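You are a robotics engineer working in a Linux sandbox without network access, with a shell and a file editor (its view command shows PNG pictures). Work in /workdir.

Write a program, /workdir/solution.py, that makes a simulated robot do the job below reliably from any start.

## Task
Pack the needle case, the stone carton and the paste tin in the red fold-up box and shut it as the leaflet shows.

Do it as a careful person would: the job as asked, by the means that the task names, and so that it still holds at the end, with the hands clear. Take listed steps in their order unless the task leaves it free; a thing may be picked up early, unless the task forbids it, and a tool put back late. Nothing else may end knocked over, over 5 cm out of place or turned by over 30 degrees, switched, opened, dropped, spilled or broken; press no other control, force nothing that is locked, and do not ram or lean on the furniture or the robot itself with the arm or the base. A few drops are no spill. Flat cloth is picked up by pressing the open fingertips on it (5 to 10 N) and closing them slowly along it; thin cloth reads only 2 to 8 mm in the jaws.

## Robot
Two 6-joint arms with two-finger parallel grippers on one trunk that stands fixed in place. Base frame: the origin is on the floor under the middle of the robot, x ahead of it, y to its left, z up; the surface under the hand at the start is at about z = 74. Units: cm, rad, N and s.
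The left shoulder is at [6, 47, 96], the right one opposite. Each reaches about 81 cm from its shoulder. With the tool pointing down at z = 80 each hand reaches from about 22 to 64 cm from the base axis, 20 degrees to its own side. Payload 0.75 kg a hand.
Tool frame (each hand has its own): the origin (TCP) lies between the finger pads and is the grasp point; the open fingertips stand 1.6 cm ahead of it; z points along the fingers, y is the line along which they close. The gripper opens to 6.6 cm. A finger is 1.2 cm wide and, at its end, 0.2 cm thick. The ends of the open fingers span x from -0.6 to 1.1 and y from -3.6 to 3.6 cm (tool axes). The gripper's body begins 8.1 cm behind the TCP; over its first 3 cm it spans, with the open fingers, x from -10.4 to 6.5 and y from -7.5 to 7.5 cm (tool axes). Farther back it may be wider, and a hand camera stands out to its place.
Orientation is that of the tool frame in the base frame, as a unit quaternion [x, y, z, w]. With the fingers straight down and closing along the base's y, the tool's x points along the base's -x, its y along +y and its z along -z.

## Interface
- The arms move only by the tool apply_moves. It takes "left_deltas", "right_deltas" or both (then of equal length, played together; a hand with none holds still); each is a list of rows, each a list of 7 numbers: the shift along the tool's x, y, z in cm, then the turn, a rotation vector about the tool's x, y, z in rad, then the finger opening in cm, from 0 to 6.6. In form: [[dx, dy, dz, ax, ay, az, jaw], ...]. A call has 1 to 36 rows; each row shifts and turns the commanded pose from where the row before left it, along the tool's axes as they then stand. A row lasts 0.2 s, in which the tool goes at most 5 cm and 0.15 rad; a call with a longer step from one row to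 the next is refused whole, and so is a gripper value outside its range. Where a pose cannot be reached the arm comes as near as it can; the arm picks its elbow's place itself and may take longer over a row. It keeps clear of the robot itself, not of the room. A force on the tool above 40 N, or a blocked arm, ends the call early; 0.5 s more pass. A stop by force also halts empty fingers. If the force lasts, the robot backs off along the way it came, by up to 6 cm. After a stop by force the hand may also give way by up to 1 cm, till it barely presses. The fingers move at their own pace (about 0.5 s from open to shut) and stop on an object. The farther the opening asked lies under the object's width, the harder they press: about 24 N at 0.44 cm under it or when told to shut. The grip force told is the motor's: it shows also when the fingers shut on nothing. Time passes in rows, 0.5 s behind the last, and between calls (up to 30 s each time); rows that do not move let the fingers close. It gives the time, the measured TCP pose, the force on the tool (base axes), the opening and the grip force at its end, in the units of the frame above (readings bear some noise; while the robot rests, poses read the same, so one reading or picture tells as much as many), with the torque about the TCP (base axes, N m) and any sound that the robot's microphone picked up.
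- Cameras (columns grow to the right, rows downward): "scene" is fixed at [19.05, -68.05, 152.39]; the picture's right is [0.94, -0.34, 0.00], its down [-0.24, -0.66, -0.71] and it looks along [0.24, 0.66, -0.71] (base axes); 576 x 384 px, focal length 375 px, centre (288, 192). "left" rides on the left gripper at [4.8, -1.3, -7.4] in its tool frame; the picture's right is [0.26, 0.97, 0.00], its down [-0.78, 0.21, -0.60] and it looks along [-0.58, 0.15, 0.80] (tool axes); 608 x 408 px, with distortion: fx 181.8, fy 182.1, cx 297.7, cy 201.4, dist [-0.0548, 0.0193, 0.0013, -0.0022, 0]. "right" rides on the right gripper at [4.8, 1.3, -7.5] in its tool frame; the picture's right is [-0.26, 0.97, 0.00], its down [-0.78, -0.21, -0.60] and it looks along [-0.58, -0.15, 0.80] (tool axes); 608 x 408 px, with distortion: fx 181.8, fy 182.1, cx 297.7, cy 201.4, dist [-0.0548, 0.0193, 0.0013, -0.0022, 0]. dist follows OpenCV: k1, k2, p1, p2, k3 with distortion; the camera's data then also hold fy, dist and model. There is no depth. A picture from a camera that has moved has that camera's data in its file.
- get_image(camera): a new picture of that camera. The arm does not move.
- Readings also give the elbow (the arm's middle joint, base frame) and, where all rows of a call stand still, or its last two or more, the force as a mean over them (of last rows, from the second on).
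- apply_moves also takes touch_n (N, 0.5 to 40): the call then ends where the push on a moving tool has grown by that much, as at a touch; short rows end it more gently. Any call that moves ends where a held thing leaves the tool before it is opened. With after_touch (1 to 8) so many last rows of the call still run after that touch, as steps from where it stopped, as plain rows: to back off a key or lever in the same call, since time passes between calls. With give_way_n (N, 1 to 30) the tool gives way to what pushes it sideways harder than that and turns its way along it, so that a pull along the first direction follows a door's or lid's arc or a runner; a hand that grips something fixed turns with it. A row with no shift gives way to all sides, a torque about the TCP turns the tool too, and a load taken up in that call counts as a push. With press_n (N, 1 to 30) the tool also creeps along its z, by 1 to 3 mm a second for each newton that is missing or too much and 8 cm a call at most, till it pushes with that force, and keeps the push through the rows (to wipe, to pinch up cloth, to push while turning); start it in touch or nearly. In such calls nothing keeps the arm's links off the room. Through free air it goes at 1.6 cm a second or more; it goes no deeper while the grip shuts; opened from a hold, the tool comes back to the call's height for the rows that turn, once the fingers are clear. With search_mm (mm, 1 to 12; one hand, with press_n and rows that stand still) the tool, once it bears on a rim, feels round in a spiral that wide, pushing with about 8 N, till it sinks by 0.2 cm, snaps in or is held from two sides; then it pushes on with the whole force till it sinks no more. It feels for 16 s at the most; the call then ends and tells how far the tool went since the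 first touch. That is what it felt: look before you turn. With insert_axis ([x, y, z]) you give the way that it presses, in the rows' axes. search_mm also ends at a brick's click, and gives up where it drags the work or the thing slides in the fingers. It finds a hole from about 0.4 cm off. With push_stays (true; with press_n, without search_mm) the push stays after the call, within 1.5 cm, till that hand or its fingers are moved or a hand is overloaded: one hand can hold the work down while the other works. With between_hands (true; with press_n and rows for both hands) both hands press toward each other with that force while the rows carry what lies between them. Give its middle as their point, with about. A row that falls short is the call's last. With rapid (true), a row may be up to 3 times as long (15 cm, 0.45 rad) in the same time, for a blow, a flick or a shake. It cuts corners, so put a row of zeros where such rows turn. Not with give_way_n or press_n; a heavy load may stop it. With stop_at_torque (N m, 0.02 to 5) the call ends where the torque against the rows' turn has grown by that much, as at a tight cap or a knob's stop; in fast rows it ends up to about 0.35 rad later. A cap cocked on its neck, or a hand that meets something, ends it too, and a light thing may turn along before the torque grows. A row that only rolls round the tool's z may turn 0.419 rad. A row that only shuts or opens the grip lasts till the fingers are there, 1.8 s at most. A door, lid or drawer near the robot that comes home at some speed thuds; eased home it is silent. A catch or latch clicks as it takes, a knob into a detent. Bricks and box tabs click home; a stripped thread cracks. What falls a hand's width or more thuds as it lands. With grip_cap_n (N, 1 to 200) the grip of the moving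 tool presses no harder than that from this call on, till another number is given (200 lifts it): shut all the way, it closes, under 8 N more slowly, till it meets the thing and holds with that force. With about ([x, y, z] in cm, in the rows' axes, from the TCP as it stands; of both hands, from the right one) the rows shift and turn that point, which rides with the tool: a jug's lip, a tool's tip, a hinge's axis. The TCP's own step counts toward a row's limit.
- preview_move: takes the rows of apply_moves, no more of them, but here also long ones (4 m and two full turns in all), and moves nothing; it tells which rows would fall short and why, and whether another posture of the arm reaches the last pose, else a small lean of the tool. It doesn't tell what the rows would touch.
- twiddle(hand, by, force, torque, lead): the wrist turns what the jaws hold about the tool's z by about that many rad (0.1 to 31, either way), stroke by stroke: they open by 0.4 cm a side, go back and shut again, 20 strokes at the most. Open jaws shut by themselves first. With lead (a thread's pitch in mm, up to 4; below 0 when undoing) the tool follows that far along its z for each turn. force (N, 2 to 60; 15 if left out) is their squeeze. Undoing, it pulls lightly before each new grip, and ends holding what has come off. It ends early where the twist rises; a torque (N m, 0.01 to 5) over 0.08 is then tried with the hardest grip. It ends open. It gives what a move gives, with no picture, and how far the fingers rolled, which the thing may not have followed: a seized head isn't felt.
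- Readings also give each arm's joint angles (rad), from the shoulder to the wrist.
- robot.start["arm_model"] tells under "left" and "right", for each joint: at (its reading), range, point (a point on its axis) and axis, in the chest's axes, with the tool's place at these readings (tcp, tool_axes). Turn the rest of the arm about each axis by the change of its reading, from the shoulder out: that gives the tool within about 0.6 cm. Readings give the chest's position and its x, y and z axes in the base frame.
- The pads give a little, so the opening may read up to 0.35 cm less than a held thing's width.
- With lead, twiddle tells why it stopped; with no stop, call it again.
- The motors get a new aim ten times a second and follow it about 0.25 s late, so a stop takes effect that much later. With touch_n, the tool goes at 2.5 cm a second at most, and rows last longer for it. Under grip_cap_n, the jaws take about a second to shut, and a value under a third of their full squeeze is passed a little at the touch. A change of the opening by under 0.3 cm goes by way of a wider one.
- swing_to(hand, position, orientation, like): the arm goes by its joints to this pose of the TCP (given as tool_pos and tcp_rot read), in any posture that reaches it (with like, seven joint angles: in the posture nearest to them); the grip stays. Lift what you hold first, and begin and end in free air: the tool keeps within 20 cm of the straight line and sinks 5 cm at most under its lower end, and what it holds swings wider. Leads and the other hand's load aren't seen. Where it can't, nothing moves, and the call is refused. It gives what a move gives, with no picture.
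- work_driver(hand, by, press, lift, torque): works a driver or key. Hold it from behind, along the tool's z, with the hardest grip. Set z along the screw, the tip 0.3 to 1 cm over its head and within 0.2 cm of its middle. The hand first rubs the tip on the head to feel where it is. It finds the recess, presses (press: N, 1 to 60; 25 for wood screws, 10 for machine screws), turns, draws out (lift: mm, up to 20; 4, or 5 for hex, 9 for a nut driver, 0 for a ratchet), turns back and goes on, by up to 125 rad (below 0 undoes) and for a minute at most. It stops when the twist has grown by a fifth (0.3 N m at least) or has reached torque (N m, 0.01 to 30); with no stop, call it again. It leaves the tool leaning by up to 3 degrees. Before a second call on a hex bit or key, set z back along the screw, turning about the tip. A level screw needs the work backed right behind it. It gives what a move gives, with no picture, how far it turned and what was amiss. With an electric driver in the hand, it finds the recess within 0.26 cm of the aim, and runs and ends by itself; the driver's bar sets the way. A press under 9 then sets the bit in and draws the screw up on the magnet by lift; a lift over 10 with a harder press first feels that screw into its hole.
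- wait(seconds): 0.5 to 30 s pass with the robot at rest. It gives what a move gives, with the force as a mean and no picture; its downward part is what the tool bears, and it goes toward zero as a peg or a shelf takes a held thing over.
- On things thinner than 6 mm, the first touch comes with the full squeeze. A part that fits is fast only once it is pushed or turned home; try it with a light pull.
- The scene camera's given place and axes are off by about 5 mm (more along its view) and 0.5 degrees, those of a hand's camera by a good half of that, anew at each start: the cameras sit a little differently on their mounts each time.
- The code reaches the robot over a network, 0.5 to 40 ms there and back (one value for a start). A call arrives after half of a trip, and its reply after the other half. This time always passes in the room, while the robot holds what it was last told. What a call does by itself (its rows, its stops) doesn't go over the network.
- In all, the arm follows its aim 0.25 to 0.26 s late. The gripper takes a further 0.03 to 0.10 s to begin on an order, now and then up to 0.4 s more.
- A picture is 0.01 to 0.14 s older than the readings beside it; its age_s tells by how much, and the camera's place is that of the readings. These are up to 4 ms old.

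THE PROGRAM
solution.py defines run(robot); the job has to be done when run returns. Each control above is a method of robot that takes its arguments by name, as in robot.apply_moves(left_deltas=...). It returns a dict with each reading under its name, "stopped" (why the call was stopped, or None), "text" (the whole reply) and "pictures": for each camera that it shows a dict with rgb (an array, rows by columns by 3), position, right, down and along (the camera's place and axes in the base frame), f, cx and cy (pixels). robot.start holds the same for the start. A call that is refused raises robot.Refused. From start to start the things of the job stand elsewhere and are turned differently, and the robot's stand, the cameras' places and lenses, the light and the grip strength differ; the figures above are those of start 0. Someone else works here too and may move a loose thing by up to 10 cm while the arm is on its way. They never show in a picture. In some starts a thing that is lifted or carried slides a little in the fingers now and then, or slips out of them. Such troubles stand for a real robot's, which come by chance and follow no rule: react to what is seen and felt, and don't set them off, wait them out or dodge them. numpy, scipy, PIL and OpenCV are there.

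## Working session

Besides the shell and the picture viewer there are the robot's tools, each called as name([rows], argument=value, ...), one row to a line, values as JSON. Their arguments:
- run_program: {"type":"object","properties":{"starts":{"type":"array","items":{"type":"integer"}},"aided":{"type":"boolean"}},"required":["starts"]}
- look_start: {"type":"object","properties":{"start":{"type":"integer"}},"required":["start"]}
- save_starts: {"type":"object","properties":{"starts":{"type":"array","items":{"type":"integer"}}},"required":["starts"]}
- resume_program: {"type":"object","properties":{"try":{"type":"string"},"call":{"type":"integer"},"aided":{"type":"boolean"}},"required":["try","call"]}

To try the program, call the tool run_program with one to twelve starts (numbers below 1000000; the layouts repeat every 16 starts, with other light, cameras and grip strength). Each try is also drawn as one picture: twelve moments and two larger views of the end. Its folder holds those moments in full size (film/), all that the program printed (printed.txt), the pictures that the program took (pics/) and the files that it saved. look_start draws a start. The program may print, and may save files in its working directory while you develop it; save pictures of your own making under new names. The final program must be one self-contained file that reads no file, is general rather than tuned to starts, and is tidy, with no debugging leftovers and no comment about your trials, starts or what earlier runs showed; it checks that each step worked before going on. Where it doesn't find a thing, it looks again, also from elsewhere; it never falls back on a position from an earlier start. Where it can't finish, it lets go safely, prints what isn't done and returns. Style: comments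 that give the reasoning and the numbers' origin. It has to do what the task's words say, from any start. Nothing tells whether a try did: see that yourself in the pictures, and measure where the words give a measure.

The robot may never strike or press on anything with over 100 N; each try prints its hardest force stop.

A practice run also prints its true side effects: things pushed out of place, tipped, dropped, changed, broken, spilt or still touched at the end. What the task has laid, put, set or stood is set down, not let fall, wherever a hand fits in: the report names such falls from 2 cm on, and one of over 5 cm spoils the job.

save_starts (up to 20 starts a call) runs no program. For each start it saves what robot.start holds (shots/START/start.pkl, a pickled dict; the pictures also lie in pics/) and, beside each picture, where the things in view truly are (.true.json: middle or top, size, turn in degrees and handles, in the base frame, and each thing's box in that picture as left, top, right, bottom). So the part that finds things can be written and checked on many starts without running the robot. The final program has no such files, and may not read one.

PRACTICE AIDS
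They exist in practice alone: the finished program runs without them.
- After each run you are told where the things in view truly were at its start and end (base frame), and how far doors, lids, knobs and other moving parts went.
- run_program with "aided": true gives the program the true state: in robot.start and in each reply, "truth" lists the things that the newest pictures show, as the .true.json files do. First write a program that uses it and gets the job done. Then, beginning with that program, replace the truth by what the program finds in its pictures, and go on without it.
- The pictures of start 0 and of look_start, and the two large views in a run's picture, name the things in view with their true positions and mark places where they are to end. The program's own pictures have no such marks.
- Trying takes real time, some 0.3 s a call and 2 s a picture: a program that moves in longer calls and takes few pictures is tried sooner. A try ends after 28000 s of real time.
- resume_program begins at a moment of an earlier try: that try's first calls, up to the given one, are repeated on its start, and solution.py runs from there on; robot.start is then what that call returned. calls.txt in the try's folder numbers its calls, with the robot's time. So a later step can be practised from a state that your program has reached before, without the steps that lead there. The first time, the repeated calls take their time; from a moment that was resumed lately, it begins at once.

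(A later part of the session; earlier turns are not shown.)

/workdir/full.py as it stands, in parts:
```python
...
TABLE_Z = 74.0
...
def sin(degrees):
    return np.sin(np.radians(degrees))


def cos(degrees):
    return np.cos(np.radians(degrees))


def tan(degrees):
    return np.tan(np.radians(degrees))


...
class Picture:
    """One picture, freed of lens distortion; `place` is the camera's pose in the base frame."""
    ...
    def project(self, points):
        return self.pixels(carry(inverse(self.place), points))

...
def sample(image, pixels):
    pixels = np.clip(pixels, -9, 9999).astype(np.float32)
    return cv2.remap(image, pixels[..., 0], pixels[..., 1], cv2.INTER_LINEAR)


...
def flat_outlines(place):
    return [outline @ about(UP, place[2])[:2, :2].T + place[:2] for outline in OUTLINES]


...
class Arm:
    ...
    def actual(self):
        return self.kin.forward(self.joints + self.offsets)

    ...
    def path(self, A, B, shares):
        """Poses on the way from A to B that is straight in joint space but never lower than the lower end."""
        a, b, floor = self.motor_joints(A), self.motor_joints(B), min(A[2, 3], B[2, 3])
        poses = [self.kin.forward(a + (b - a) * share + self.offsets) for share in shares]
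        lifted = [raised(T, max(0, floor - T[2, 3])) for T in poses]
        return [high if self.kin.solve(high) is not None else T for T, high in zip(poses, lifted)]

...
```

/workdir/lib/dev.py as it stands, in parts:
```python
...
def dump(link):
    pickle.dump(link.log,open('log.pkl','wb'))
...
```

```bash
cd /workdir && cat src/5_calibration.py; ls lib; cat lib/dev*.py | head -150; cat go.sh; ls -d runs/*/ck_1.pkl | tr '\n' ' '
```

```text
# ---------------------------------------------------------------------------------------------------- calibration

def viewpoints(arm, middle):
    """Poses that show `middle` from places well apart in all three wrist joints, drawn in where the reach needs it.

    The last ones lie low at the ends of the space that the arm will work in, which tells on shoulder and elbow.
    """
    out = unit((middle - arm.kin.shoulder) * [1, 1, 0])
    across = np.cross(UP, out)
    for swerve, roll, height, tilt in ((0, 0, 24, 15), (28, -55, 20, 20), (-25, 10, 17, 32),
                                       (-20, 75, 22, 10), (10, -110, 15, 30), (5, 30, 13, 10)):
        along = -UP + out * tan(tilt) + across * arm.side * tan(swerve)
        R = tool_axes(along, across) @ about(UP, roll * arm.side)
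        gaze = R @ vec(-0.12, 0, 1)
        T = pose(R, middle + gaze * height / gaze[2])
        for _ in range(40):
            # The robot's own platform ends at x = 18, and the gripper is 9 cm wide on either side.
            if arm.reaches(T, margin=0.2) and T[0, 3] > 27:
                yield T
                break
            T = pose(R, T[:3, 3] + (AHEAD if T[0, 3] <= 27 else -out))
    for x, y, tilt in ((31, -3, 22), (47, 2, 16), (35, 20, 30)):
        yield pose(tool_axes(-LEFT * arm.side * tan(tilt) - UP, AHEAD * arm.side), (x, y * arm.side, TABLE_Z + 9))


def camera_over_blank(picture, guess, unsure):
    """The camera's pose in the flat blank's frame and its covariance."""
    def frames_for(x):
        return [panel_frames(inverse(nudged(guess, x)), {})]

    # Uncalibrated, a hand camera looks up to 6 degrees past where it is thought to.
    starts, spread = [np.zeros(6)], [2, 2, 2, 6, 6, 6]
    if unsure:
        starts += [vec(0, 0, 0, a, b, c) for a in (-6, 0, 6) for b in (-6, 0, 6) for c in (-5, 5)]
    fits = [fit_edges([picture], frames_for, x, spread, (24, 16, 10, 6, 3), starts[0]) for x in starts]
    x = max(fits, key=lambda fit: fit[2])[0]
    x, covariance, matched = fit_edges([picture], frames_for, x, spread, (4, 3, 2), starts[0])
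    dev.say("   camera", round(matched), x)  # dev
    return nudged(guess, x), covariance


def finger_corners(arm):
    """Per open finger, in the tool frame: a point up its front edge, the tip's two corners, one up its back edge."""
    return [np.array([(1.1, y * (1.22 if y * arm.side < 0 else 1.21), 0.3), (0.89, y, 1.6),
                      (-0.14, y, 1.6), (-0.84, y * 1.075, 0.3)]) for y in (-OPEN / 2, OPEN / 2)]


def see_fingertips(arm, pictures):
    """Pixels of the four tip corners. The fingers are what stays dark in all pictures of the hand's camera."""
    bright = np.percentile([np.exp(p.shade) for p in pictures], 75, axis=0).astype(np.float32)
    shifts = np.array([(a, b) for a in range(-22, 23) for b in range(-22, 23)], float)
    steps = np.arange(-5, 5.01, 0.25)

    def along_edges(corners):
        for a, b in zip(corners, corners[1:]):
            normal = unit(vec(b[1] - a[1], a[0] - b[0]))
            normal *= np.sign(((a + b) / 2 - corners.mean(axis=0)) @ normal)
            yield a + np.linspace(0.18, 0.85, 12)[:, None] * (b - a), normal

    found = []
    for finger in finger_corners(arm):
        # Shift the nominal outline to where it is darkest within, then fit a line to each edge and cross them.
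        corners = pictures[0].pixels(carry(inverse(arm.mount), finger))
        score = sum(np.minimum(np.log(sample(bright, P + shifts[:, None] + 2.5 * n)
                                      / sample(bright, P + shifts[:, None] - 2.5 * n)), 0.8).sum(axis=1)
                    for P, n in along_edges(corners))
        corners = corners + shifts[np.argmax(score)]
        for _ in range(3):
            lines = []
            for P, n in along_edges(corners):
                profile = sample(bright, P[:, None] + steps[None, :, None] * n)
                rise = profile[:, 6:] - profile[:, :-6]
                rise = np.maximum(rise - 0.5 * rise.max(axis=1, keepdims=True), 0)
                edge = P + ((rise @ steps[3:-3]) / (rise.sum(axis=1) + 1e-9))[:, None] * n
                dx, dy, x, y = cv2.fitLine(edge.astype(np.float32), cv2.DIST_HUBER, 0, 0.01, 0.01).ravel()
                lines.append(vec(dy, -dx, dx * y - dy * x))
            for k in (0, 1):
                crossing = np.cross(lines[k], lines[k + 1])
                corners[[3 * k, 1 + k]] += crossing[:2] / crossing[2] - corners[1 + k]
        found.append(corners[1:3])
    return np.vstack(found)


def solve_calibration(sightings, tips, blank):
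    """The blank's place, six joint offsets and six of the camera's mount per arm, and the rms miss in sigmas.

    `sightings` is {arm: [(joints, camera's pose in the blank's frame, covariance), ...]}.
    """
    def misses(x):
        box, out = lying(*x[:3]), [(x[:3] - blank) / [1, 1, 0.7]]
        for arm, own in zip(sightings, x[3:].reshape(-1, 12)):
            mount = nudged(arm.mount, own[6:])
            # The wrist's readings are off by some degrees; a camera sits some millimetres off its place.
            out.append(own / [1.5, 1.5, 1.5, 5, 3, 5, 0.25, 0.25, 0.25, 0.4, 0.4, 0.4])
            for joints, camera, covariance in sightings[arm]:
                d = difference(camera, inverse(box) @ arm.kin.forward(joints + np.radians(own[:6])) @ mount)
                slack = np.diag([0.06] * 3 + [0.2] * 3) ** 2        # play in the joints
                out.append(np.linalg.solve(np.linalg.cholesky(covariance + slack), d))
            if arm in tips:
                picture, pixels = tips[arm]
                corners = np.vstack([finger[1:3] for finger in finger_corners(arm)])
                out.append((picture.pixels(carry(inverse(mount), corners)) - pixels).ravel() / 0.7)
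        return np.concatenate(out)

    fit = least_squares(misses, np.r_[blank, np.zeros(12 * len(sightings))], loss="soft_l1", f_scale=2.0)
    return fit.x[:3], fit.x[3:].reshape(-1, 12), np.sqrt(np.mean(fit.fun ** 2))


def locate_blank(robot):
    """The flat blank's place and the fixed camera's picture; the hand cameras help where that shows too little."""
    scene = robot.picture()
    blank, seen = find_flat_blank([scene])
    if seen < 0.6:
        blank, seen = find_flat_blank([scene] + [robot.picture(arm) for arm in robot.arms])
    if seen < 0.3:
        raise Stuck("no camera shows the flat box")
    dev.say("   blank", blank, seen)  # dev
    view = inverse(scene.place)
    return fit_edges([scene], lambda x: [panel_frames(view @ lying(*x), {})], blank, [2, 2, 4], (8, 5, 3))[0], scene


def calibrate(robot):
    """Find the errors of both arms and all cameras, with the flat blank as the target. Gives the box."""
    for arm in robot.arms:
        robot.swing(arm, arm.parked())
    blank, scene = locate_blank(robot)
    for _ in range(3):
        sightings, tips = {}, {}
        for arm in robot.arms:
            pictures, sightings[arm], own, seen_at = [], [], np.zeros(12), blank
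            for T in viewpoints(arm, carry(lying(*blank), (0, 3, 0))):
                robot.travel({arm: T})
                pictures.append(robot.picture(arm))
                guess = arm.kin.forward(arm.joints + np.radians(own[:6])) @ nudged(arm.mount, own[6:])
                seen = camera_over_blank(pictures[-1], inverse(lying(*seen_at)) @ guess, len(pictures) < 3)
                sightings[arm].append((arm.joints, *seen))
                seen_at, (own,), _ = solve_calibration({arm: sightings[arm]}, {}, blank)
            tips[arm] = pictures[0], see_fingertips(arm, pictures)
            robot.travel({arm: arm.parked()})
        place, found, miss = solve_calibration(sightings, tips, blank)
        dev.say("   calibration", place, found, miss)  # dev
        # It counts only if the blank has not been moved meanwhile.
        before, (blank, scene) = blank, locate_blank(robot)
        if np.linalg.norm(blank[:2] - before[:2]) < 0.5 and abs(wrapped(blank[2] - before[2])) < 1.5 and miss < 1.5:
            break
    else:
        raise Stuck("the pictures of the flat box do not agree with each other")
    for arm, own in zip(robot.arms, found):
        motor = arm.motor_joints(arm.goal)
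        arm.offsets, arm.mount = np.radians(own[:6]), nudged(arm.mount, own[6:])
        arm.goal = arm.kin.forward(motor + arm.offsets)
    guess = inverse(lying(*place)) @ scene.place
    error = fit_edges([scene], lambda x: [panel_frames(inverse(nudged(guess, x)), {})], np.zeros(6),
                      [0.7, 0.7, 1.2, 0.6, 0.6, 0.6], (8, 5, 3, 2))[0]
    robot.scene_place = nudged(scene.place, error)
    return Box(place)
__pycache__
arm.py
calib.py
clear.py
dbg.py
dev.py
fold.py
fold_old.py
fold_v2.py
kin.py
vis.py
"""Development harness: counts calls, logs, checkpoints, truth."""
import pickle, os, glob, time, copy
from dbg import *
SHORT={'right side':'side+','left side':'side-','right back ear':'back ear+','left back ear':'back ear-','right front ear':'front ear+','left front ear':'front ear-','back wall':'back','front wall':'front','wall top':'top','inner wall':'inner','lid':'lid','lid flap':'flap','right lid wing':'wing+','left lid wing':'wing-'}
class Link:
    def __init__(s,r,n=0):
        s.r=r; s.start=r.start; s.Refused=r.Refused; s.n=n; s.log=[]; s.angles={}; s.box=None; s.things={}; s.robot=None; s.t=r.start.get('t',0); s.pics=[]; s.take(r.start)
    def take(s,rep):
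        s.fresh=set()
        for t in rep.get('truth',[]) or []:
            n=t['name']
            if n=='red fold-up box': s.box=t
            elif n[16:] in SHORT: s.angles[SHORT[n[16:]]]=t['now']; s.fresh.add(SHORT[n[16:]])
            else: s.things[n]=t
    def __getattr__(s,name):
        if name.startswith('__') or name=='r': raise AttributeError(name)
        f=getattr(s.r,name)
        def call(**kw):
            s.n+=1
            rep=f(**kw); s.take(rep); s.t=rep.get('t',s.t); s.last=rep
            if name=='get_image': s.pics.append((s.n,kw['camera'],rep['pictures'][kw['camera']]))
            if s.robot is not None and 't' in rep:
                s.log.append(dict(n=s.n,name=name,kw=kw,text=rep['text'],stopped=rep['stopped'],arms={a.name:dict(aim=a.aim.copy(),goal=a.goal.copy(),heading=a.heading.copy(),bias=a.bias.copy(),offsets=a.offsets.copy(),q=np.delete(rep[a.name+'_joint angles'],2),F=rep.get(a.name+'_mean force',rep[a.name+'_wrist_force'])) for a in s.robot.arms}))
                extra=[l for l in rep['text'].split('\n') if not l.startswith(('left_','right_','t:','chest','left joints','right joints','stops so far'))]
                if extra: print('   [%d t=%.1f]'%(s.n,s.t),extra)
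            return rep
        return call
    def truth(s,label=''):
        if s.box is None: return
        old=getattr(s,'shown',{}) if 'shown' in s.__dict__ else {}; s.shown=dict(s.angles)
        print('  TRUE',label,'#%d t=%.0f'%(s.n,s.t),s.box['centre'],s.box['yaw'],'tilt',s.box['tilt'],{k:(v if k in s.fresh else '(%g)'%v) for k,v in sorted(s.angles.items()) if abs(v-old.get(k,0))>=.8})
def save(link,name,state):
    rb=link.robot; rb.link=None
    pickle.dump((link.n,link.t,state,link.angles),open(f'ck_{name}.pkl','wb')); rb.link=link
    print('CHECKPOINT',name,'call',link.n,'t',link.t)
def load(r,path):
    n,t,state,angles=pickle.load(open('/workdir/runs/'+path,'rb'))
    link=Link(r,n); link.angles={**angles,**link.angles}
    return link,state
def dump(link):
    pickle.dump(link.log,open('log.pkl','wb'))
def tip(arm,B,finger=0):
    from arm import TIP
    return carry(inverse(B)@arm.actual,TIP+vec(0,finger*arm.width/2,0))
def snap(robot,label,*cams):
    link=robot.link; fresh=set()
    for c in cams:
        p=link.get_image(camera=c)['pictures'][c]; fresh|=link.fresh
        im=p['rgb'][:,:,::-1].copy()
        if c!='scene': im=im[::-1,::-1].copy()
        cv2.putText(im,label,(5,20),0,.6,(0,255,0),2); SNAPS.append(im)
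    link.fresh=fresh; link.truth(label)
SNAPS=[]
def finish(link,cols=4,sc=.75):
    if SNAPS: sheet(SNAPS,cols,'/workdir/v/a.png',sc)
    dump(link)

def runner(path,cols=4,sc=.55):
    def deco(f):
        def run(r):
            link,(robot,box)=load(r,path); robot.link=link; link.robot=robot
            try: f(link,robot,box,*robot.arms)
            finally: finish(link,cols,sc)
        return run
    return deco
def angles(robot,*names): return [robot.link.angles.get(n) for n in names]
#!/bin/bash
# go.sh 'runner args' : build and write the development solution.py
cd /workdir && python3 build.py && python3 -c "import full" && printf "import sys; sys.path.insert(0,'/workdir')\nimport probe\nrun=probe.runner($1)\n" > solution.py
runs/052_start14/ck_1.pkl runs/052_start5/ck_1.pkl runs/054_start13/ck_1.pkl runs/054_start14/ck_1.pkl runs/056_start13/ck_1.pkl runs/056_start14/ck_1.pkl runs/060_start17/ck_1.pkl runs/060_start25/ck_1.pkl runs/062_start16/ck_1.pkl runs/062_start18/ck_1.pkl runs/062_start20/ck_1.pkl runs/062_start27/ck_1.pkl runs/076_start3/ck_1.pkl runs/076_start6/ck_1.pkl runs/076_start7/ck_1.pkl runs/076_start8/ck_1.pkl runs/079_start1/ck_1.pkl runs/079_start10/ck_1.pkl runs/079_start12/ck_1.pkl runs/079_start15/ck_1.pkl runs/080_start13/ck_1.pkl runs/080_start14/ck_1.pkl runs/080_start2/ck_1.pkl runs/080_start5/ck_1.pkl runs/081_start0/ck_1.pkl runs/081_start11/ck_1.pkl runs/081_start4/ck_1.pkl runs/081_start9/ck_1.pkl runs/083_start32/ck_1.pkl runs/084_start1/ck_1.pkl runs/084_start10/ck_1.pkl runs/084_start11/ck_1.pkl runs/084_start12/ck_1.pkl runs/084_start13/ck_1.pkl runs/084_start32/ck_1.pkl runs/086_start10/ck_1.pkl runs/086_start101/ck_1.pkl runs/086_start104/ck_1.pkl runs/086_start109/ck_1.pkl runs/086_start113/ck_1.pkl runs/086_start32/ck_1.pkl runs/090_start222/ck_1.pkl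 
```

```bash
cd /workdir && sed -n 1,200p src/3_box.py
```

```text
# ---------------------------------------------------------------------------------------------------- the box

# The blank in its own frame: x across, y from the front wall to the lid, z up from the table. The measures are
# those of this make of box, taken from close pictures of the flat blank.
CARD = 0.3
SIDE_X, WALL_Y, EAR_Y, WALL = 9.14, 8.66, 8.31, 4.8
TOP_Y, INNER_Y, LID_Y, FLAP_Y, WING_X = -13.45, -14.15, 13.47, 29.75, 8.68
SIDE = 4.83
HEIGHT = WALL + CARD
SIGN = {1: "+", -1: "-"}
FRONT_ROW, BACK_ROW = ("front", "top", "inner"), ("back", "lid", "flap")
ROW_ENDS = {FRONT_ROW: vec(0, -18.8, 0), BACK_ROW: vec(0, 33.6, 0)}


def blank_panels():
    """For each panel: the panel it hangs on, a point on its crease, the crease's axis and its flat outline."""
    def both_halves(*half):
        return [*half] + [(-x, y) for x, y in reversed(half)]

    panels = {
        "base": (None, (0, 0), (1, 0), both_halves((SIDE_X, -WALL_Y), (SIDE_X, WALL_Y))),
        "front": ("base", (0, -WALL_Y), (-1, 0), both_halves((9.15, TOP_Y), (9.15, -WALL_Y))),
        "top": ("front", (0, TOP_Y), (-1, 0), both_halves((9.0, INNER_Y), (9.0, TOP_Y))),
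        "inner": ("top", (0, INNER_Y), (-1, 0),
                  both_halves((3.3, -18.8), (3.5, -19.1), (6.7, -19.1), (6.9, -18.8), (8.6, -18.8), (8.8, INNER_Y))),
        "back": ("base", (0, WALL_Y), (1, 0), both_halves((9.1, WALL_Y), (9.1, LID_Y))),
        "lid": ("back", (0, LID_Y), (1, 0), both_halves((WING_X, LID_Y), (WING_X, FLAP_Y))),
        "flap": ("lid", (0, FLAP_Y), (1, 0), both_halves((8.2, FLAP_Y), (7.05, 33.6))),
    }
    for s, sign in SIGN.items():
        def half(*points):
            return [(s * x, y) for x, y in points][::s]

        side = "side" + sign
        panels[side] = ("base", (s * SIDE_X, 0), (0, -s),
                        half((SIDE_X, -EAR_Y), (13.97, -EAR_Y), (13.97, EAR_Y), (SIDE_X, EAR_Y)))
        panels["front ear" + sign] = (side, (0, -EAR_Y), (-1, 0), half(
            (9.45, -14.2), (12.8, -14.2), (13.8, -12.3), (13.8, -EAR_Y), (9.45, -EAR_Y)))
        panels["back ear" + sign] = (side, (0, EAR_Y), (1, 0), half(
            (9.45, EAR_Y), (13.8, EAR_Y), (13.8, 11.9), (12.7, 13.8), (9.45, 13.8)))
        panels["wing" + sign] = ("lid", (s * WING_X, 0), (0, -s), half(
            (WING_X, 14.0), (9.9, 14.6), (11.2, 16.0), (12.75, 18.5), (12.75, 27.5), (WING_X, 28.9)))
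    return {name: (parent, vec(*point, CARD / 2), vec(*axis, 0), np.array(outline, float))
            for name, (parent, point, axis, outline) in panels.items()}


PANELS = blank_panels()
CREASES = list(PANELS)[1:]
OUTLINES = [outline for *_, outline in PANELS.values()]
SLOTS = [np.array([(a, -7.76), (b, -7.76), (b, -8.12), (a, -8.12)]) for a, b in ((3.3, 6.9), (-6.9, -3.3))]
GRID, CORNER = 0.02, vec(-15, -20)


def blank_raster():
    """The blank as a fine raster of panel numbers, for quick ray tests."""
    labels = np.full((int(55 / GRID), int(30 / GRID)), 255, np.uint8)
    for number, outline in [*enumerate(OUTLINES)] + [(255, slot) for slot in SLOTS]:
        cv2.fillPoly(labels, [np.round((outline - CORNER) / GRID).astype(np.int32)], number)
    return labels


def blank_rim(step=0.5):
    """Points along the outlines of both faces: panel number, place, direction and outward normal."""
    rows = []
    for number, outline in [*enumerate(OUTLINES)] + [(0, slot) for slot in SLOTS]:
        for a, b in zip(outline, np.roll(outline, -1, 0)):
            n, t = int(np.ceil(np.linalg.norm(b - a) / step)), unit(b - a)
            rows += [[number, *(a + (k + 0.5) / n * (b - a)), z, *t, 0, t[1], -t[0], 0]
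                     for k in range(n) for z in (0, CARD)]
    rows = np.array(rows)
    return rows[:, 0].astype(int), rows[:, 1:4], rows[:, 4:7], rows[:, 7:10]


RASTER = blank_raster()
RIM_PANEL, RIM_POINT, RIM_ALONG, RIM_OUT = blank_rim()


def flat_outlines(place):
    return [outline @ about(UP, place[2])[:2, :2].T + place[:2] for outline in OUTLINES]


def panel_poses(angles):
    """Where each panel's flat coordinates lie in the box's frame."""
    poses = {"base": np.eye(4)}
    for name in CREASES:
        parent, point, axis, _ = PANELS[name]
        R = turn(axis * np.radians(angles.get(name, 0.0)))
        poses[name] = poses[parent] @ pose(R, point - R @ point)
    return poses


def panel_frames(box_pose, angles):
    return box_pose @ np.array(list(panel_poses(angles).values()))


def placed(frames, panel, points):
    return np.einsum("nij,nj->ni", frames[panel, :3, :3], points) + frames[panel, :3, 3]


def cast(frames, rays):
    """First panel on each ray and its depth; `frames` are the panels' poses in the camera's frame."""
    first, depth = np.full(len(rays), -1), np.full(len(rays), np.inf)
    for number, T in enumerate(frames):
        eye, d = -T[:3, 3] @ T[:3, :3], rays @ T[:3, :3]
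        for z in (0.0, CARD / 2, CARD):
            t = (z - eye[2]) / np.where(np.abs(d[:, 2]) < 1e-9, 1e-9, d[:, 2])
            cell = (eye[:2] + t[:, None] * d[:, :2] - CORNER) / GRID + 0.5
            cell = np.clip(cell, 0, vec(*RASTER.shape[::-1]) - 1).astype(int)
            hit = (RASTER[cell[:, 1], cell[:, 0]] == number) & (t > 0) & (t < depth)
            first[hit], depth[hit] = number, t[hit]
    return first, depth


def visible_rim(picture, frames):
    """Rim points that make an edge: numbers, pixels, outward normals, whether no card is behind, weights."""
    P = placed(frames, RIM_PANEL, RIM_POINT)
    uv = picture.pixels(P)
    keep = np.flatnonzero((P[:, 2] > 1.5) & picture.inside(uv))
    P, uv, panel = P[keep], uv[keep], RIM_PANEL[keep]
    along = picture.pixels(placed(frames, panel, RIM_POINT[keep] + 0.05 * RIM_ALONG[keep])) - uv
    length = np.linalg.norm(along, axis=1) + 1e-9
    normal = np.column_stack([along[:, 1], -along[:, 0]]) / length[:, None]
    # Outward is away from the middle of the card's thickness, a little way in from the rim.
    core = RIM_POINT[keep] * [1, 1, 0] + [0, 0, CARD / 2] - CARD / 2 * RIM_OUT[keep]
    core = picture.pixels(placed(frames, panel, core)) - uv
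    normal *= -np.sign(np.sum(core * normal, axis=1))[:, None]
    _, own = cast(frames, picture.rays(uv - 0.3 * normal))
    beyond, depth = cast(frames, picture.rays(uv + 1.2 * normal))
    seen = np.abs(own - P[:, 2]) < 0.25 + 0.03 * P[:, 2]
    alone = beyond < 0
    # Card shows against card only where the two face different ways, and so differ in shade.
    facing = np.abs(np.sum(frames[panel, :3, 2] * frames[beyond, :3, 2], axis=1))
    good = seen & (alone | (beyond != panel) & (facing < 0.9) & (depth > P[:, 2] + 0.8))
    # Far stretches of the rim crowd into few pixels and count for less.
    return keep[good], uv[good], normal[good], alone[good], np.minimum(1, 2.5 * length[good])


def find_edges(picture, uv, normal, alone, reach):
    """How many pixels along each normal the picture's edge lies, and how clear it is (0 to 1)."""
    steps = np.arange(-reach - 3, reach + 4, dtype=float)
    line = uv[:, None] + steps[None, :, None] * normal[:, None]
    red, light, green, shade = (sample(i, line) for i in (picture.red, picture.light, picture.green, picture.shade))
    # Against the table green rises by 0.2 or more within two pixels; between panels the shade steps by about 12 %.
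    rise = green[:, 3:-1] - green[:, 1:-3]
    free = np.maximum(rise, 0) * red[:, :-4] * np.maximum(light[:, 4:], light[:, 3:-1]) / 0.2
    step = np.abs(shade[:, 3:-1] - shade[:, 1:-3]) * red[:, :-4] * red[:, 2:-2] * red[:, 4:] / 0.12
    strength = np.where(alone[:, None], free, step)
    peaks = (strength[:, 1:-1] >= strength[:, :-2]) & (strength[:, 1:-1] >= strength[:, 2:])
    clear, offsets = np.minimum(strength[:, 1:-1], 1) * peaks, steps[3:-3]
    rows, best = np.arange(len(uv)), np.argmax(clear * (1 - 0.5 * (offsets / (reach + 1)) ** 2), axis=1)
    a, b, c = (np.where(alone[:, None], rise, step)[rows, best + k] for k in range(3))
    fine = np.clip(0.5 * (a - c) / np.minimum(a - 2 * b + c, -1e-6), -0.7, 0.7)     # top of a parabola
    return offsets[best] + fine, clear[rows, best] * (clear[rows, best] > 0.3)


def fit_edges(pictures, frames_for, start, spread, reaches=(24, 16, 10, 6, 4, 3, 2), prior=None):
    """Fit the numbers x so that the rim, as frames_for(x) puts it before each camera, lies on the pictures' edges.

    Each number is expected within `spread` of `prior`. Gives x, its covariance and the count of matched points.
    """
    x = np.array(start, float)
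    prior = x.copy() if prior is None else prior
    trust = np.diag(np.asarray(spread, float) ** -2)
    for reach in reaches:
        now, moved = frames_for(x), [frames_for(x + 1e-3 * e) for e in np.eye(len(x))]
        J, miss, weight = [np.zeros((0, len(x)))], [np.zeros(0)], [np.zeros(0)]
        for k, picture in enumerate(pictures):
            index, uv, normal, alone, share = visible_rim(picture, now[k])
            if len(index):
                offset, clear = find_edges(picture, uv, normal, alone, reach)
                shifts = [picture.pixels(placed(m[k], RIM_PANEL[index], RIM_POINT[index])) - uv for m in moved]
                J.append(np.einsum("pni,ni->np", np.array(shifts), normal) / 1e-3)
                miss.append(offset)
                weight.append(clear * share * np.where(alone, 1.0, 0.4))
        J, miss, weight = np.vstack(J), np.concatenate(miss), np.concatenate(weight)
        scale, change = max(0.7, reach / 3.5), np.zeros(len(x))
        for _ in range(5):
            # Outliers fade out. Neighbouring points err alike, so each counts as if it were 2.5 times less sure.
            w = weight / (1 + ((miss - J @ change) / scale) ** 2) ** 1.5 / (2.5 * scale) ** 2
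            H = J.T @ (w[:, None] * J) + trust
            change = np.linalg.solve(H, J.T @ (w * miss) + trust @ (prior - x))
        x += change
    return x, np.linalg.inv(H), float(np.sum(weight * np.exp(-0.5 * (miss - J @ change) ** 2)))


def support(picture, frames):
    """Rim that lies on an edge of the picture counts for the model, rim in plain view that does not against it."""
    _, uv, normal, alone, share = visible_rim(picture, frames)
    if not len(uv):
        return 0.0
    offset, clear = find_edges(picture, uv, normal, alone, 4)
    in_view = sample(picture.red + picture.light, uv[None])[0]
    return (share * np.where(alone, 1.0, 0.6)) @ (clear * np.exp(-0.5 * (offset / 1.7) ** 2) - 0.3 * in_view)


def votes(picture, frames):
    """How much of the free rim has card within and table beyond it, and how much has them the wrong way round."""
    _, uv, normal, alone, share = visible_rim(picture, frames)
    if not alone.any():
        return np.zeros(2)
```

```bash
cd /workdir && cat probe.py | head -120; ls runs/090_start222/pics | head -60; sed -n 1,30p runs/090_start222/log.txt | cut -c1-200
```

```text
"""Development probes: truth against estimates, snapshots, checkpoints."""
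import pickle, time, traceback, numpy as np, cv2
np.set_printoptions(precision=2,suppress=True,linewidth=200)
SHORT={'right side':'side+','left side':'side-','right back ear':'back ear+','left back ear':'back ear-','right front ear':'front ear+','left front ear':'front ear-','back wall':'back','front wall':'front','wall top':'top','inner wall':'inner','lid':'lid','lid flap':'flap','right lid wing':'wing+','left lid wing':'wing-'}
AB=lambda n:n.replace('front ear','fe').replace('back ear','be').replace('side','s').replace('wing','w')
LINK=None; JOB=None; SNAP=False; SNAPS=[]; FITS=[]
class Link:
    def __init__(s,r,n=0):
        s.r=r; s.start=r.start; s.Refused=r.Refused; s.n=n; s.angles={}; s.box=None; s.things={}; s.t=r.start.get('t',0); s.last=r.start; s.age={}; s.take(r.start); s.log=[]
    def take(s,rep):
        for t in rep.get('truth',[]) or []:
            n=t['name']
            if n=='red fold-up box': s.box=t
            elif n[16:] in SHORT: s.angles[SHORT[n[16:]]]=t['now']; s.age[SHORT[n[16:]]]=s.t
            else: s.things[n]=t
    def __getattr__(s,name):
        if name.startswith('__') or name=='r': raise AttributeError(name)
        f=getattr(s.r,name)
        def call(**kw):
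            s.n+=1
            rep=f(**kw); s.t=rep.get('t',s.t)
            if name=='get_image': s.take(rep)
            else:
                s.last=rep
                extra=[l[:130] for l in rep['text'].split('\n') if not l.startswith(('left_','right_','t:','chest','left joints','right joints','stops so far'))]
                if extra: print('   [%d t=%.0f]'%(s.n,s.t),extra)
                s.log.append((s.n,s.t,name,{a.name:(a.goal.copy(),a.actual.copy(),a.width,a.push.copy(),rep.get(a.name+'_wrist_force'),rep[a.name+'_joint angles'],a.heading.copy(),a.motor_joints(a.goal)) for a in JOB.robot.arms}))
            return rep
        return call
def say(*a): print(*a)
shown={}
def truth():
    out=' '.join('%s=%.0f'%(AB(k),v) for k,v in LINK.angles.items() if abs(v-shown.get(k,0))>=2 and LINK.age.get(k)==LINK.t)
    shown.update({k:v for k,v in LINK.angles.items() if abs(v-shown.get(k,0))>=2})
    return out
def fitted(box,pictures,frames,place,angles,pro,contra,args=None):
    if LINK is None: return
    import full
    s='  LOOK #%d t=%.0f votes %.0f/%.0f at %s'%(LINK.n,LINK.t,pro,contra,np.round(place,1))
    if LINK.box:
        s+=' err %.1f %.1f %.0f | '%(*(place[:2]-LINK.box['centre'][:2]),full.wrapped(place[2]-LINK.box['yaw']))
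        est={**box.angles,**angles}; out=[]
        for k,v in LINK.angles.items():
            if abs(v-est[k])>4 or abs(v-shown.get(k,0))>=3:
                out.append('%s %.0f(%.0f%s)'%(AB(k),est[k],v,'' if LINK.age.get(k)==LINK.t else '?')); shown[k]=v
        s+=' '.join(out)
    else: s+=' '+' '.join('%s %.0f'%(AB(k),v) for k,v in angles.items())
    print(s)
    ims=[overlay(p,f,'#%d'%LINK.n) for p,f in zip(pictures,frames)]
    cv2.imwrite('fit_%03d.jpg'%LINK.n,np.hstack([cv2.resize(i,(608,408)) for i in ims]))
    pickle.dump(dict(place=box.place,angles=dict(box.angles),cams=[p.place for p in pictures],data=[{**p.data,'rgb':cv2.imencode('.png',p.data['rgb'])[1]} for p in pictures],args=args,n=LINK.n,true=(LINK.box,dict(LINK.angles))),open('fit_%03d.pkl'%LINK.n,'wb'))
def overlay(p,frames,label):
    import full
    im=np.clip(p.rgb[:,:,::-1],0,255).astype(np.uint8).copy()
    idx,uv,n,alone,sh=full.visible_rim(p,frames)
    if len(idx):
        off,clear=full.find_edges(p,uv,n,alone,3)
        for q,a,o,c in zip(uv,alone,off,clear):
            col=((0,255,0) if a else (255,255,0)) if c>0 and abs(o)<1.2 else (255,0,255)
            cv2.circle(im,tuple(int(v) for v in np.round(q*8)),8,col,-1,cv2.LINE_AA,3)
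    if p.size[0]>600: im=im[::-1,::-1].copy()
    cv2.putText(im,label,(5,20),0,.6,(0,255,0),2)
    return im
def item(it,misfit):
    if LINK is None: return
    import full
    t=LINK.things.get(it.name); s='  ITEM #%d %s %s %.2f%s'%(LINK.n,it.name[:6],np.round(it.place,1),misfit,'' if it.size==it.flat_size else ' ON SIDE')
    if t: s+=' err %.1f %.1f %.0f z %.1f tilt %s'%(*(it.place[:2]-t['centre'][:2]),0 if it.round else full.wrapped(it.place[2]-t['yaw'],180),t['centre'][2]-74,t['tilt'])
    print(s)
def snap(label,arm,force=False):
    if not (SNAP or force): return ''
    c=arm.name if arm else 'scene'
    im=LINK.get_image(camera=c)['pictures'][c]['rgb'][:,:,::-1].copy()
    if arm: im=im[::-1,::-1].copy()
    cv2.putText(im,'#%d %s'%(LINK.n,label),(5,20),0,.6,(0,255,0),2); SNAPS.append(im); cv2.imwrite('snap_%03d.jpg'%LINK.n,im)
    print('     snap',label,'#%d'%LINK.n,truth())
def tip(s,label,snap=False):
    a=s.arm; F=LINK.last.get(a.name+'_mean force',LINK.last[a.name+'_wrist_force'])
    print('    .',label,s.tip(),'w',a.width,'F',np.round(s.C[:3,:3].T@F),'tilt',s.tilt)
    if snap: globals()['snap'](label,a if snap is True else snap)
VISUAL=False
def visual(s):
    if not VISUAL: return
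    import full as F
    a,box=s.arm,JOB.box; p=JOB.robot.picture(a); g=F.inverse(box.frame)@p.place
    x,cov,m=F.fit_edges([p],lambda x:[F.panel_frames(F.inverse(F.nudged(g,x)),box.angles)],np.zeros(6),[1,1,1,.4,.4,.4],(16,10,6,4,3,2))
    T=F.inverse(s.C)@F.nudged(p.place,x)@F.inverse(a.mount)
    print('    . visual',F.carry(T,F.TIP+F.vec(0,s.outer*a.width/2,0))-F.UP*F.TIP_HALF*abs(T[2,0]),round(m))
    cv2.imwrite('vis_%03d.jpg'%LINK.n,overlay(p,F.panel_frames(F.inverse(F.nudged(g,x)),box.angles),'v'))
def sheet(ims,cols,out='/workdir/v/a.png',sc=1):
    H=max(i.shape[0] for i in ims);W=max(i.shape[1] for i in ims)
    ims=[np.pad(i,((0,H-i.shape[0]),(0,W-i.shape[1]),(0,0))) for i in ims]
    while len(ims)%cols: ims.append(np.zeros_like(ims[0]))
    im=np.vstack([np.hstack(ims[i:i+cols]) for i in range(0,len(ims),cols)])
    cv2.imwrite(out,im if sc==1 else cv2.resize(im,None,fx=sc,fy=sc,interpolation=cv2.INTER_AREA))
def runner(ck=None,last=99,snaps=(),body=None,vis=False):
    """Run the stages from a checkpoint on, up to stage `last`; snapshots in the stages `snaps`."""
    def run(r):
        global LINK,JOB,SNAP,VISUAL
        VISUAL=vis
        import full,sys,os
        out=sys.stdout; sys.stdout=open('log.txt','w',buffering=1); t0=time.time()
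        first=0; SNAPS.clear(); shown.clear()
        if ck:
            n,first,JOB,angles=pickle.load(open('/workdir/runs/'+ck,'rb')); LINK=Link(r,n); LINK.angles=angles; JOB.robot.link=LINK; JOB.locked=getattr(JOB,'locked',())
        else: LINK=Link(r); JOB=full.Job(LINK)
        result='ok'
        try:
            if body: SNAP=True; body(JOB)
            else:
              for k,(text,stage) in enumerate(JOB.stages()):
                if not first<=k<=last: continue
                SNAP=k in snaps
                print('STAGE',k,text,'#%d t=%.0f real %.0f'%(LINK.n,LINK.t,time.time()-t0))
                stage(); save(k+1)
              if last>20: JOB.let_go()
        except Exception: result=traceback.format_exc()[-700:]; print(result)
        print('END #%d t=%.0f real %.0f'%(LINK.n,LINK.t,time.time()-t0))
        pickle.dump(LINK.log,open('log.pkl','wb')); sys.stdout=out; print(result)
    return run
000_left.json
000_left.png
000_right.json
000_right.png
000_scene.json
000_scene.png
003_scene.json
003_scene.png
005_left.json
005_left.png
008_left.json
008_left.png
011_left.json
011_left.png
013_left.json
013_left.png
016_left.json
016_left.png
019_left.json
019_left.png
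021_left.json
021_left.png
023_left.json
023_left.png
026_left.json
026_left.png
030_right.json
030_right.png
032_right.json
032_right.png
035_right.json
035_right.png
037_right.json
037_right.png
040_right.json
040_right.png
043_right.json
043_right.png
045_right.json
045_right.png
047_right.json
047_right.png
050_right.json
050_right.png
052_scene.json
052_scene.png
053_scene.json
053_scene.png
054_left.json
054_left.png
055_right.json
055_right.png
057_left.json
057_left.png
059_left.json
059_left.png
064_left.json
064_left.png
068_left.json
068_left.png
STAGE 0 find the box and the things #0 t=0 real 0
   blank [ 38.5   3.  184. ] 0.95054066
   camera 307 [ 0.44  0.51  0.81 -0.53  0.6  -0.54]
   camera 204 [-0.19  0.13  0.2  -0.58  0.51  0.05]
   camera 183 [-0.14  0.03 -0.07  0.09  0.5  -0.04]
   camera 276 [ 0.02  0.01  0.02 -0.11 -0.07 -0.16]
   camera 221 [-0.24  0.2  -0.03  0.31  0.3  -0.07]
   camera 157 [-0.03 -0.03 -0.06 -0.28 -0.03  0.19]
   camera 157 [ 0.09 -0.05 -0.2  -0.02 -0.25 -0.14]
   camera 132 [-0.04 -0.16 -0.33 -0.13  0.15  0.29]
   camera 154 [ 0.19 -0.09 -0.13 -0.11 -0.05  0.01]
   camera 227 [-0.54  0.68  0.35  0.06  0.5   3.71]
   camera 232 [ 0.31  0.28  0.25 -0.93 -0.32  0.31]
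   camera 152 [-0.16  0.01 -0.08  0.07  0.18  0.35]
   camera 195 [-0.16 -0.17 -0.08 -0.55  0.08  0.16]
   camera 194 [-0.17 -0.14  0.08 -0.19  0.21 -0.01]
   camera 128 [ 0.02  0.14  0.03 -0.05 -0.04 -0.04]
   camera 97 [ 0.   -0.09 -0.14 -0.26  0.12  0.06]
   camera 115 [ 0.03 -0.05 -0.1   0.05 -0.07 -0.09]
   camera 114 [ 0.02 -0.03  0.   -0.22 -0.02 -0.  ]
   calibration [ 37.54   2.95 182.4 ] [[ 0.09 -0.03  0.1  -0.28 -0.33  0.87 -0.12 -0.02  0.14 -0.34 -0.08  0.02]
 [-0.78 -0.24 -0.22  2.58  0.58  1.34  0.13 -0.03 -0.02 -0.47  0.34  0.13]] 0.4908779637976649
   blank [ 38.5   3.  184. ] 0.9509598
   foot 51.5
  ITEM #45 needle [27.2 36.6 81.5] 0.21 err 0.0 0.3 -1 z 0.9 tilt 0
  ITEM #45 stone  [ 46.9 -39.7 -10.1] 0.23 err 0.1 0.4 -1 z 1.0 tilt 0
  ITEM #45 paste  [ 49.1  26.5 -18.5] 0.23 err 0.1 0.0 0 z 1.0 tilt 0
CHECKPOINT 1 call 45
STAGE 1 make room #45 t=79 real 73
  ITEM #47 needle [27.2 36.4 81.3] 0.09 err -0.0 0.1 -1 z 0.9 tilt 0
```

```bash
cd /workdir && cat > lf.py <<'EOF'
import pickle, glob, json, os, sys, numpy as np, cv2
import full as F
def load(run):
    n,first,job,angles=pickle.load(open(f'runs/{run}/ck_1.pkl','rb'))
    names=sorted(os.path.basename(p)[:-4] for p in glob.glob(f'runs/{run}/pics/*.png'))
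    # first scene,left,right triple after calibration
    for i in range(5,len(names)-2):
        if [x[4:] for x in names[i:i+3]]==['scene','left','right']: break
    else: return None
    pics=[]
    for nm,arm in zip(names[i:i+3],(None,*job.robot.arms)):
        d=json.load(open(f'runs/{run}/pics/{nm}.json')); d['rgb']=cv2.imread(f'runs/{run}/pics/{nm}.png')[:,:,::-1]
        if 'f' not in d: print(d.keys())
        if arm is None: place=job.robot.scene_place
        else:
            place=arm.actual@arm.mount
            if np.linalg.norm(place[:3,3]-d['position'])>4: return None
        pics.append(F.Picture(d,place))
    return job,pics
if __name__=='__main__':
    data={}
    for p in sorted(glob.glob('runs/*/ck_1.pkl')):
        run=p.split('/')[1]
        try: r=load(run)
        except Exception as e: print(run,'ERR',repr(e)[:100]); continue
        if r: data[run]=(r[0].box.place,r[0].foot,[(p.data,p.place) for p in r[1]])
        print(run,bool(r),end='; ')
    pickle.dump(data,open('lf.pkl','wb'))
    ims=[]
    for run in ('090_start222','080_start2','086_start109','086_start10'):
        ims.append(np.hstack([cv2.resize(d['rgb'][:,:,::-1],(500,335)) for d,_ in data[run][2]]))
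    cv2.imwrite('v/a.png',np.vstack(ims))
EOF
python3 lf.py
```

```text
052_start14 True; 052_start5 True; 054_start13 True; 054_start14 True; 056_start13 True; 056_start14 True; 060_start17 True; 060_start25 True; 062_start16 True; 062_start18 True; 062_start20 False; 062_start27 True; 076_start3 True; 076_start6 True; 076_start7 True; 076_start8 True; 079_start1 True; 079_start10 True; 079_start12 True; 079_start15 True; 080_start13 True; 080_start14 True; 080_start2 True; 080_start5 True; 081_start0 True; 081_start11 True; 081_start4 False; 081_start9 True; 083_start32 True; 084_start1 True; 084_start10 True; 084_start11 True; 084_start12 True; 084_start13 True; 084_start32 True; 086_start10 True; 086_start101 True; 086_start104 True; 086_start109 True; 086_start113 True; 086_start32 True; 090_start222 True; 
```

View /workdir/v/a.png

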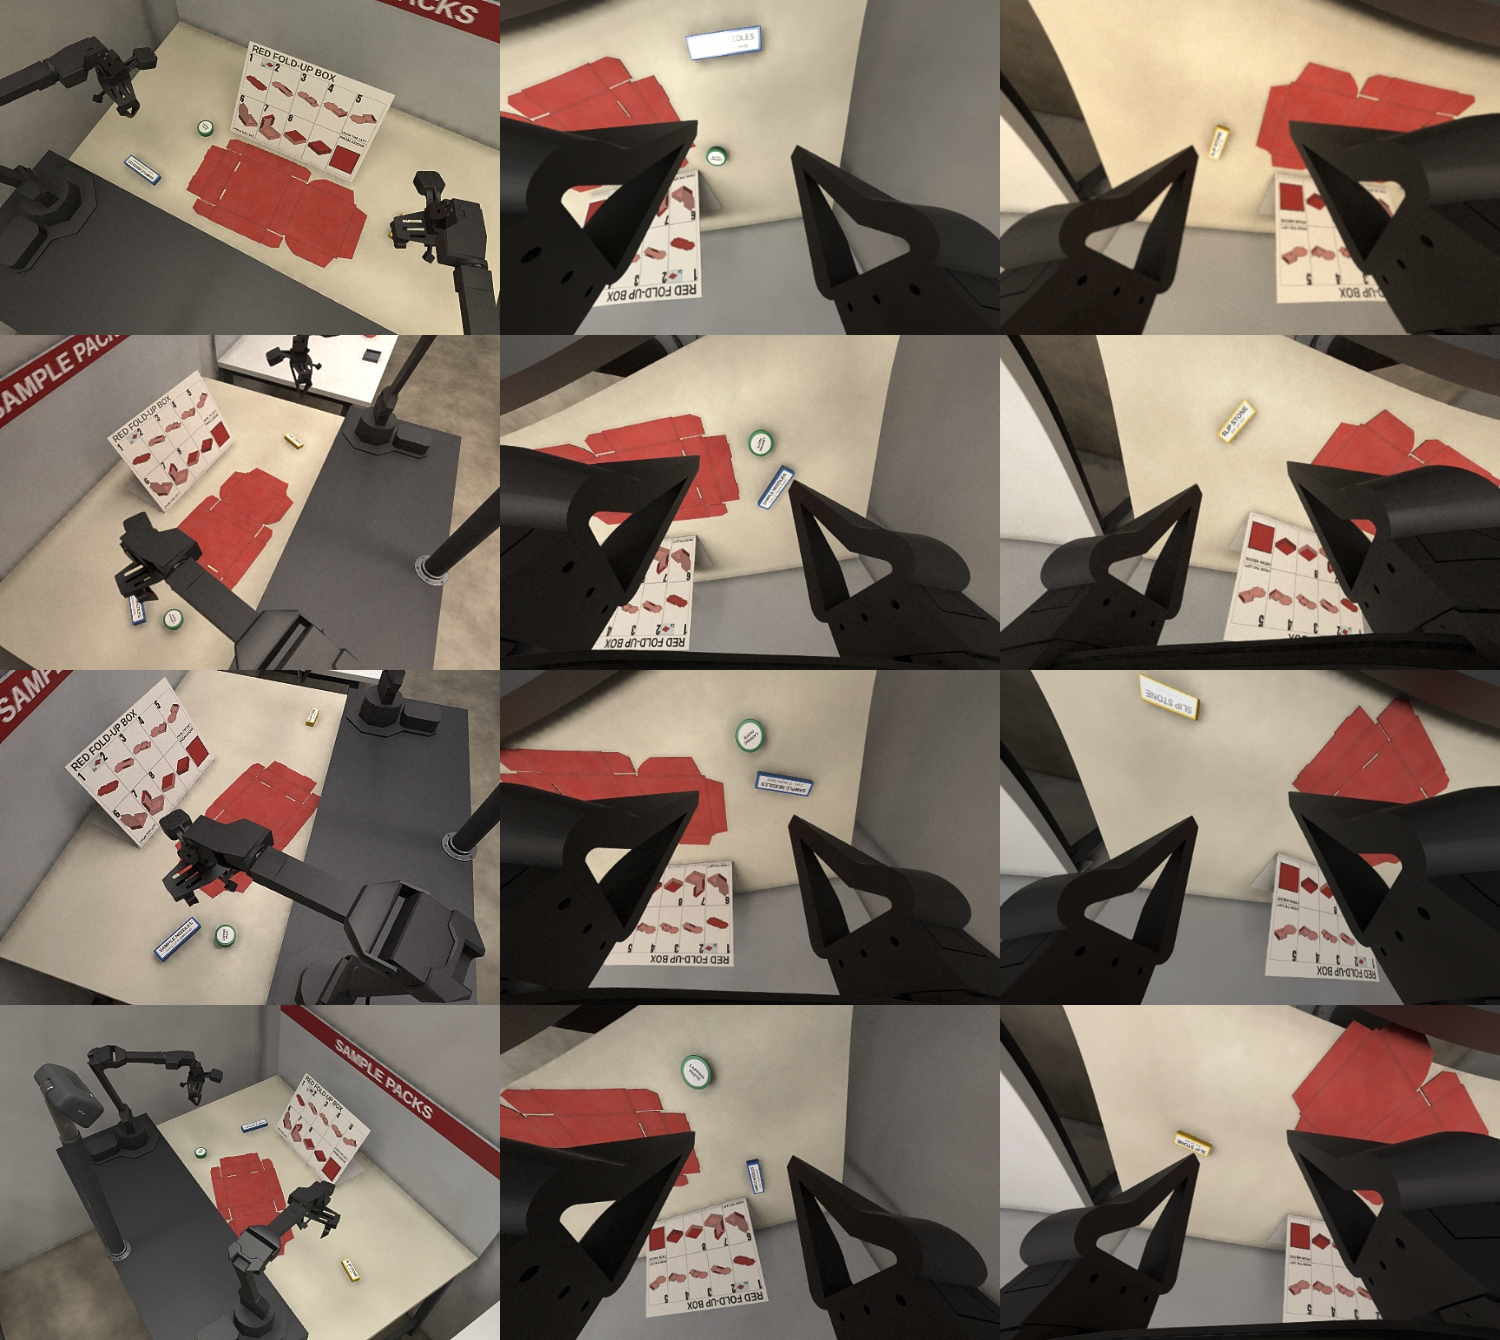

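```bash
cd /workdir && cat > lf2.py <<'EOF'
import pickle, numpy as np, cv2, time, itertools
from full import *
data=pickle.load(open('lf.pkl','rb'))
def drawings(p,place):
    blank=np.zeros(p.red.shape,np.uint8)
    for o in flat_outlines(place):
        cv2.fillPoly(blank,[np.round(p.project(np.column_stack([o,[TABLE_Z]*len(o)]))).astype(np.int32)],1)
    return p.red*(1-cv2.dilate(blank,np.ones((9,9),np.uint8)))
y,s=np.meshgrid(np.arange(-36,36,0.5),np.arange(2,28,0.5))
for run,(place,foot,ps) in sorted(data.items(),key=lambda kv:int(kv[0].split('start')[1])%16):
    pics=[Picture(d,T) for d,T in ps]; reds=[drawings(p,place) for p in pics]; t=time.time()
    def agree(x,yaw,lean=28):
        P=np.stack([x+tan(yaw)*y+s*sin(lean),y,TABLE_Z+s*cos(lean)],-1)
        a,b,c=(sample(r,p.project(P)) for r,p in zip(reds,pics))
        return np.sum(a*b+a*c+b*c)
    G=list(itertools.product(np.arange(48,76,1.0),range(-15,16,3)))
    S=np.array([agree(*g) for g in G]); x,w=G[S.argmax()]
    second=max(v for v,g in zip(S,G) if abs(g[0]-x)>3)
    x,w=max(itertools.product(x+np.arange(-1,1.1,0.2),w+np.arange(-3,3.1,0.5)),key=lambda g:agree(*g)); t=time.time()-t
    x2,w2,l2=max(itertools.product(x+np.arange(-1.6,1.7,0.2),w+np.arange(-1,1.1,0.5),range(20,37,1)),key=lambda g:agree(*g))
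    print(int(run.split('start')[1])%16,run,'old',foot,'new %.1f yaw %.1f score %.0f/%.0f t %.1f'%(x,w,agree(x,w),second,t),'| free lean %.1f %.1f %d %.0f'%(x2,w2,l2,agree(x2,w2,l2)), 'box %.1f'%place[0])
EOF
python3 lf2.py
```

```text
0 062_start16 old 66.5 new 67.4 yaw -2.5 score 842/531 t 0.3 | free lean 66.6 -2.5 30 856 box 47.7
0 081_start0 old 66.5 new 67.2 yaw -3.0 score 994/651 t 0.4 | free lean 66.8 -2.0 30 1015 box 47.5
0 083_start32 old 67.5 new 67.4 yaw -3.0 score 805/557 t 0.4 | free lean 66.8 -2.5 30 817 box 47.7
0 084_start32 old 67.5 new 67.4 yaw -3.0 score 814/556 t 0.3 | free lean 66.8 -2.5 30 825 box 47.7
0 086_start32 old 67.5 new 67.2 yaw -3.0 score 798/562 t 0.4 | free lean 66.6 -3.0 30 806 box 47.7
1 060_start17 old 61.0 new 63.4 yaw -3.5 score 648/476 t 0.3 | free lean 63.4 -3.5 28 648 box 29.1
1 079_start1 old 61.0 new 63.0 yaw -3.0 score 714/498 t 0.3 | free lean 62.6 -3.0 30 717 box 28.8
1 084_start1 old 61.0 new 63.0 yaw -3.5 score 749/517 t 0.4 | free lean 62.8 -4.0 29 753 box 28.8
1 086_start113 old 62.5 new 63.0 yaw -2.0 score 610/516 t 0.3 | free lean 62.6 -2.5 30 615 box 29.2
2 062_start18 old 53.5 new 59.4 yaw 6.5 score 675/431 t 0.4 | free lean 58.8 6.0 30 681 box 39.3
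2 080_start2 old 54.0 new 59.4 yaw 8.0 score 759/461 t 0.3 | free lean 58.6 7.0 30 767 box 39.1
3 076_start3 old 66.5 new 69.2 yaw -6.5 score 1188/888 t 0.4 | free lean 68.8 -7.0 30 1198 box 41.1
5 052_start5 old 55.0 new 62.4 yaw 18.0 score 795/332 t 0.4 | free lean 61.6 17.5 31 823 box 39.7
5 080_start5 old 54.0 new 62.4 yaw 18.0 score 738/302 t 0.3 | free lean 61.6 17.0 31 758 box 39.6
5 086_start101 old 57.5 new 62.6 yaw 18.0 score 636/353 t 0.4 | free lean 61.6 17.5 31 647 box 39.7
6 076_start6 old 58.0 new 60.2 yaw -3.5 score 657/382 t 0.3 | free lean 59.8 -4.5 29 665 box 42.9
7 076_start7 old 62.5 new 64.0 yaw -8.5 score 1022/659 t 0.4 | free lean 63.6 -9.0 30 1046 box 41.7
8 076_start8 old 58.0 new 60.6 yaw 9.5 score 553/380 t 0.3 | free lean 60.4 9.0 29 560 box 44.7
8 086_start104 old 59.5 new 65.4 yaw -1.0 score 230/211 t 0.4 | free lean 65.4 -1.5 29 230 box 44.8
9 060_start25 old 68.0 new 69.6 yaw 4.5 score 919/610 t 0.4 | free lean 69.2 3.5 29 928 box 44.2
9 081_start9 old 67.5 new 69.8 yaw 1.0 score 563/380 t 0.4 | free lean 69.2 1.0 30 565 box 44.1
10 079_start10 old 64.5 new 66.4 yaw 3.5 score 1124/822 t 0.4 | free lean 66.0 2.5 30 1139 box 36.9
10 084_start10 old 64.5 new 66.6 yaw 3.0 score 1150/760 t 0.4 | free lean 66.0 2.5 30 1170 box 36.9
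10 086_start10 old 64.5 new 66.2 yaw 3.5 score 1141/827 t 0.3 | free lean 65.8 3.0 30 1152 box 36.9
11 062_start27 old 64.5 new 65.8 yaw -9.5 score 615/575 t 0.4 | free lean 65.2 -9.5 30 618 box 37.4
11 081_start11 old 67.0 new 65.8 yaw -9.5 score 1005/816 t 0.4 | free lean 65.6 -10.0 29 1011 box 37.4
11 084_start11 old 67.0 new 65.6 yaw -10.0 score 1012/803 t 0.4 | free lean 65.2 -10.5 30 1021 box 37.5
12 079_start12 old 67.0 new 68.2 yaw -0.5 score 977/619 t 0.4 | free lean 67.8 -1.0 29 992 box 45.4
12 084_start12 old 67.0 new 68.2 yaw -0.5 score 1002/624 t 0.3 | free lean 68.0 -0.5 29 1016 box 45.4
13 054_start13 old 57.0 new 61.0 yaw 10.5 score 336/262 t 0.3 | free lean 60.4 10.5 30 345 box 34.6
13 056_start13 old 57.0 new 61.0 yaw 11.0 score 340/274 t 0.4 | free lean 60.4 10.5 30 349 box 34.6
13 080_start13 old 57.0 new 61.0 yaw 10.5 score 316/253 t 0.4 | free lean 60.2 10.0 31 327 box 34.6
13 084_start13 old 57.0 new 61.0 yaw 10.5 score 321/254 t 0.3 | free lean 60.0 10.5 31 333 box 34.6
13 086_start109 old 55.5 new 61.2 yaw 13.0 score 808/550 t 0.4 | free lean 60.6 12.0 30 822 box 34.7
14 052_start14 old 54.0 new 52.8 yaw -1.0 score 473/333 t 0.3 | free lean 52.8 -0.5 29 475 box 37.4
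14 054_start14 old 53.0 new 52.8 yaw -1.0 score 475/331 t 0.3 | free lean 52.8 -1.0 29 476 box 37.5
14 056_start14 old 53.0 new 53.0 yaw -1.0 score 477/337 t 0.4 | free lean 52.8 -1.0 29 483 box 37.4
14 080_start14 old 53.0 new 52.8 yaw -1.0 score 492/335 t 0.3 | free lean 52.6 -1.0 29 493 box 37.5
14 090_start222 old 51.5 new 52.8 yaw -1.0 score 666/505 t 0.4 | free lean 52.6 -1.0 29 670 box 37.5
15 079_start15 old 65.5 new 66.4 yaw -8.5 score 787/565 t 0.3 | free lean 66.2 -8.5 29 789 box 38.7
```

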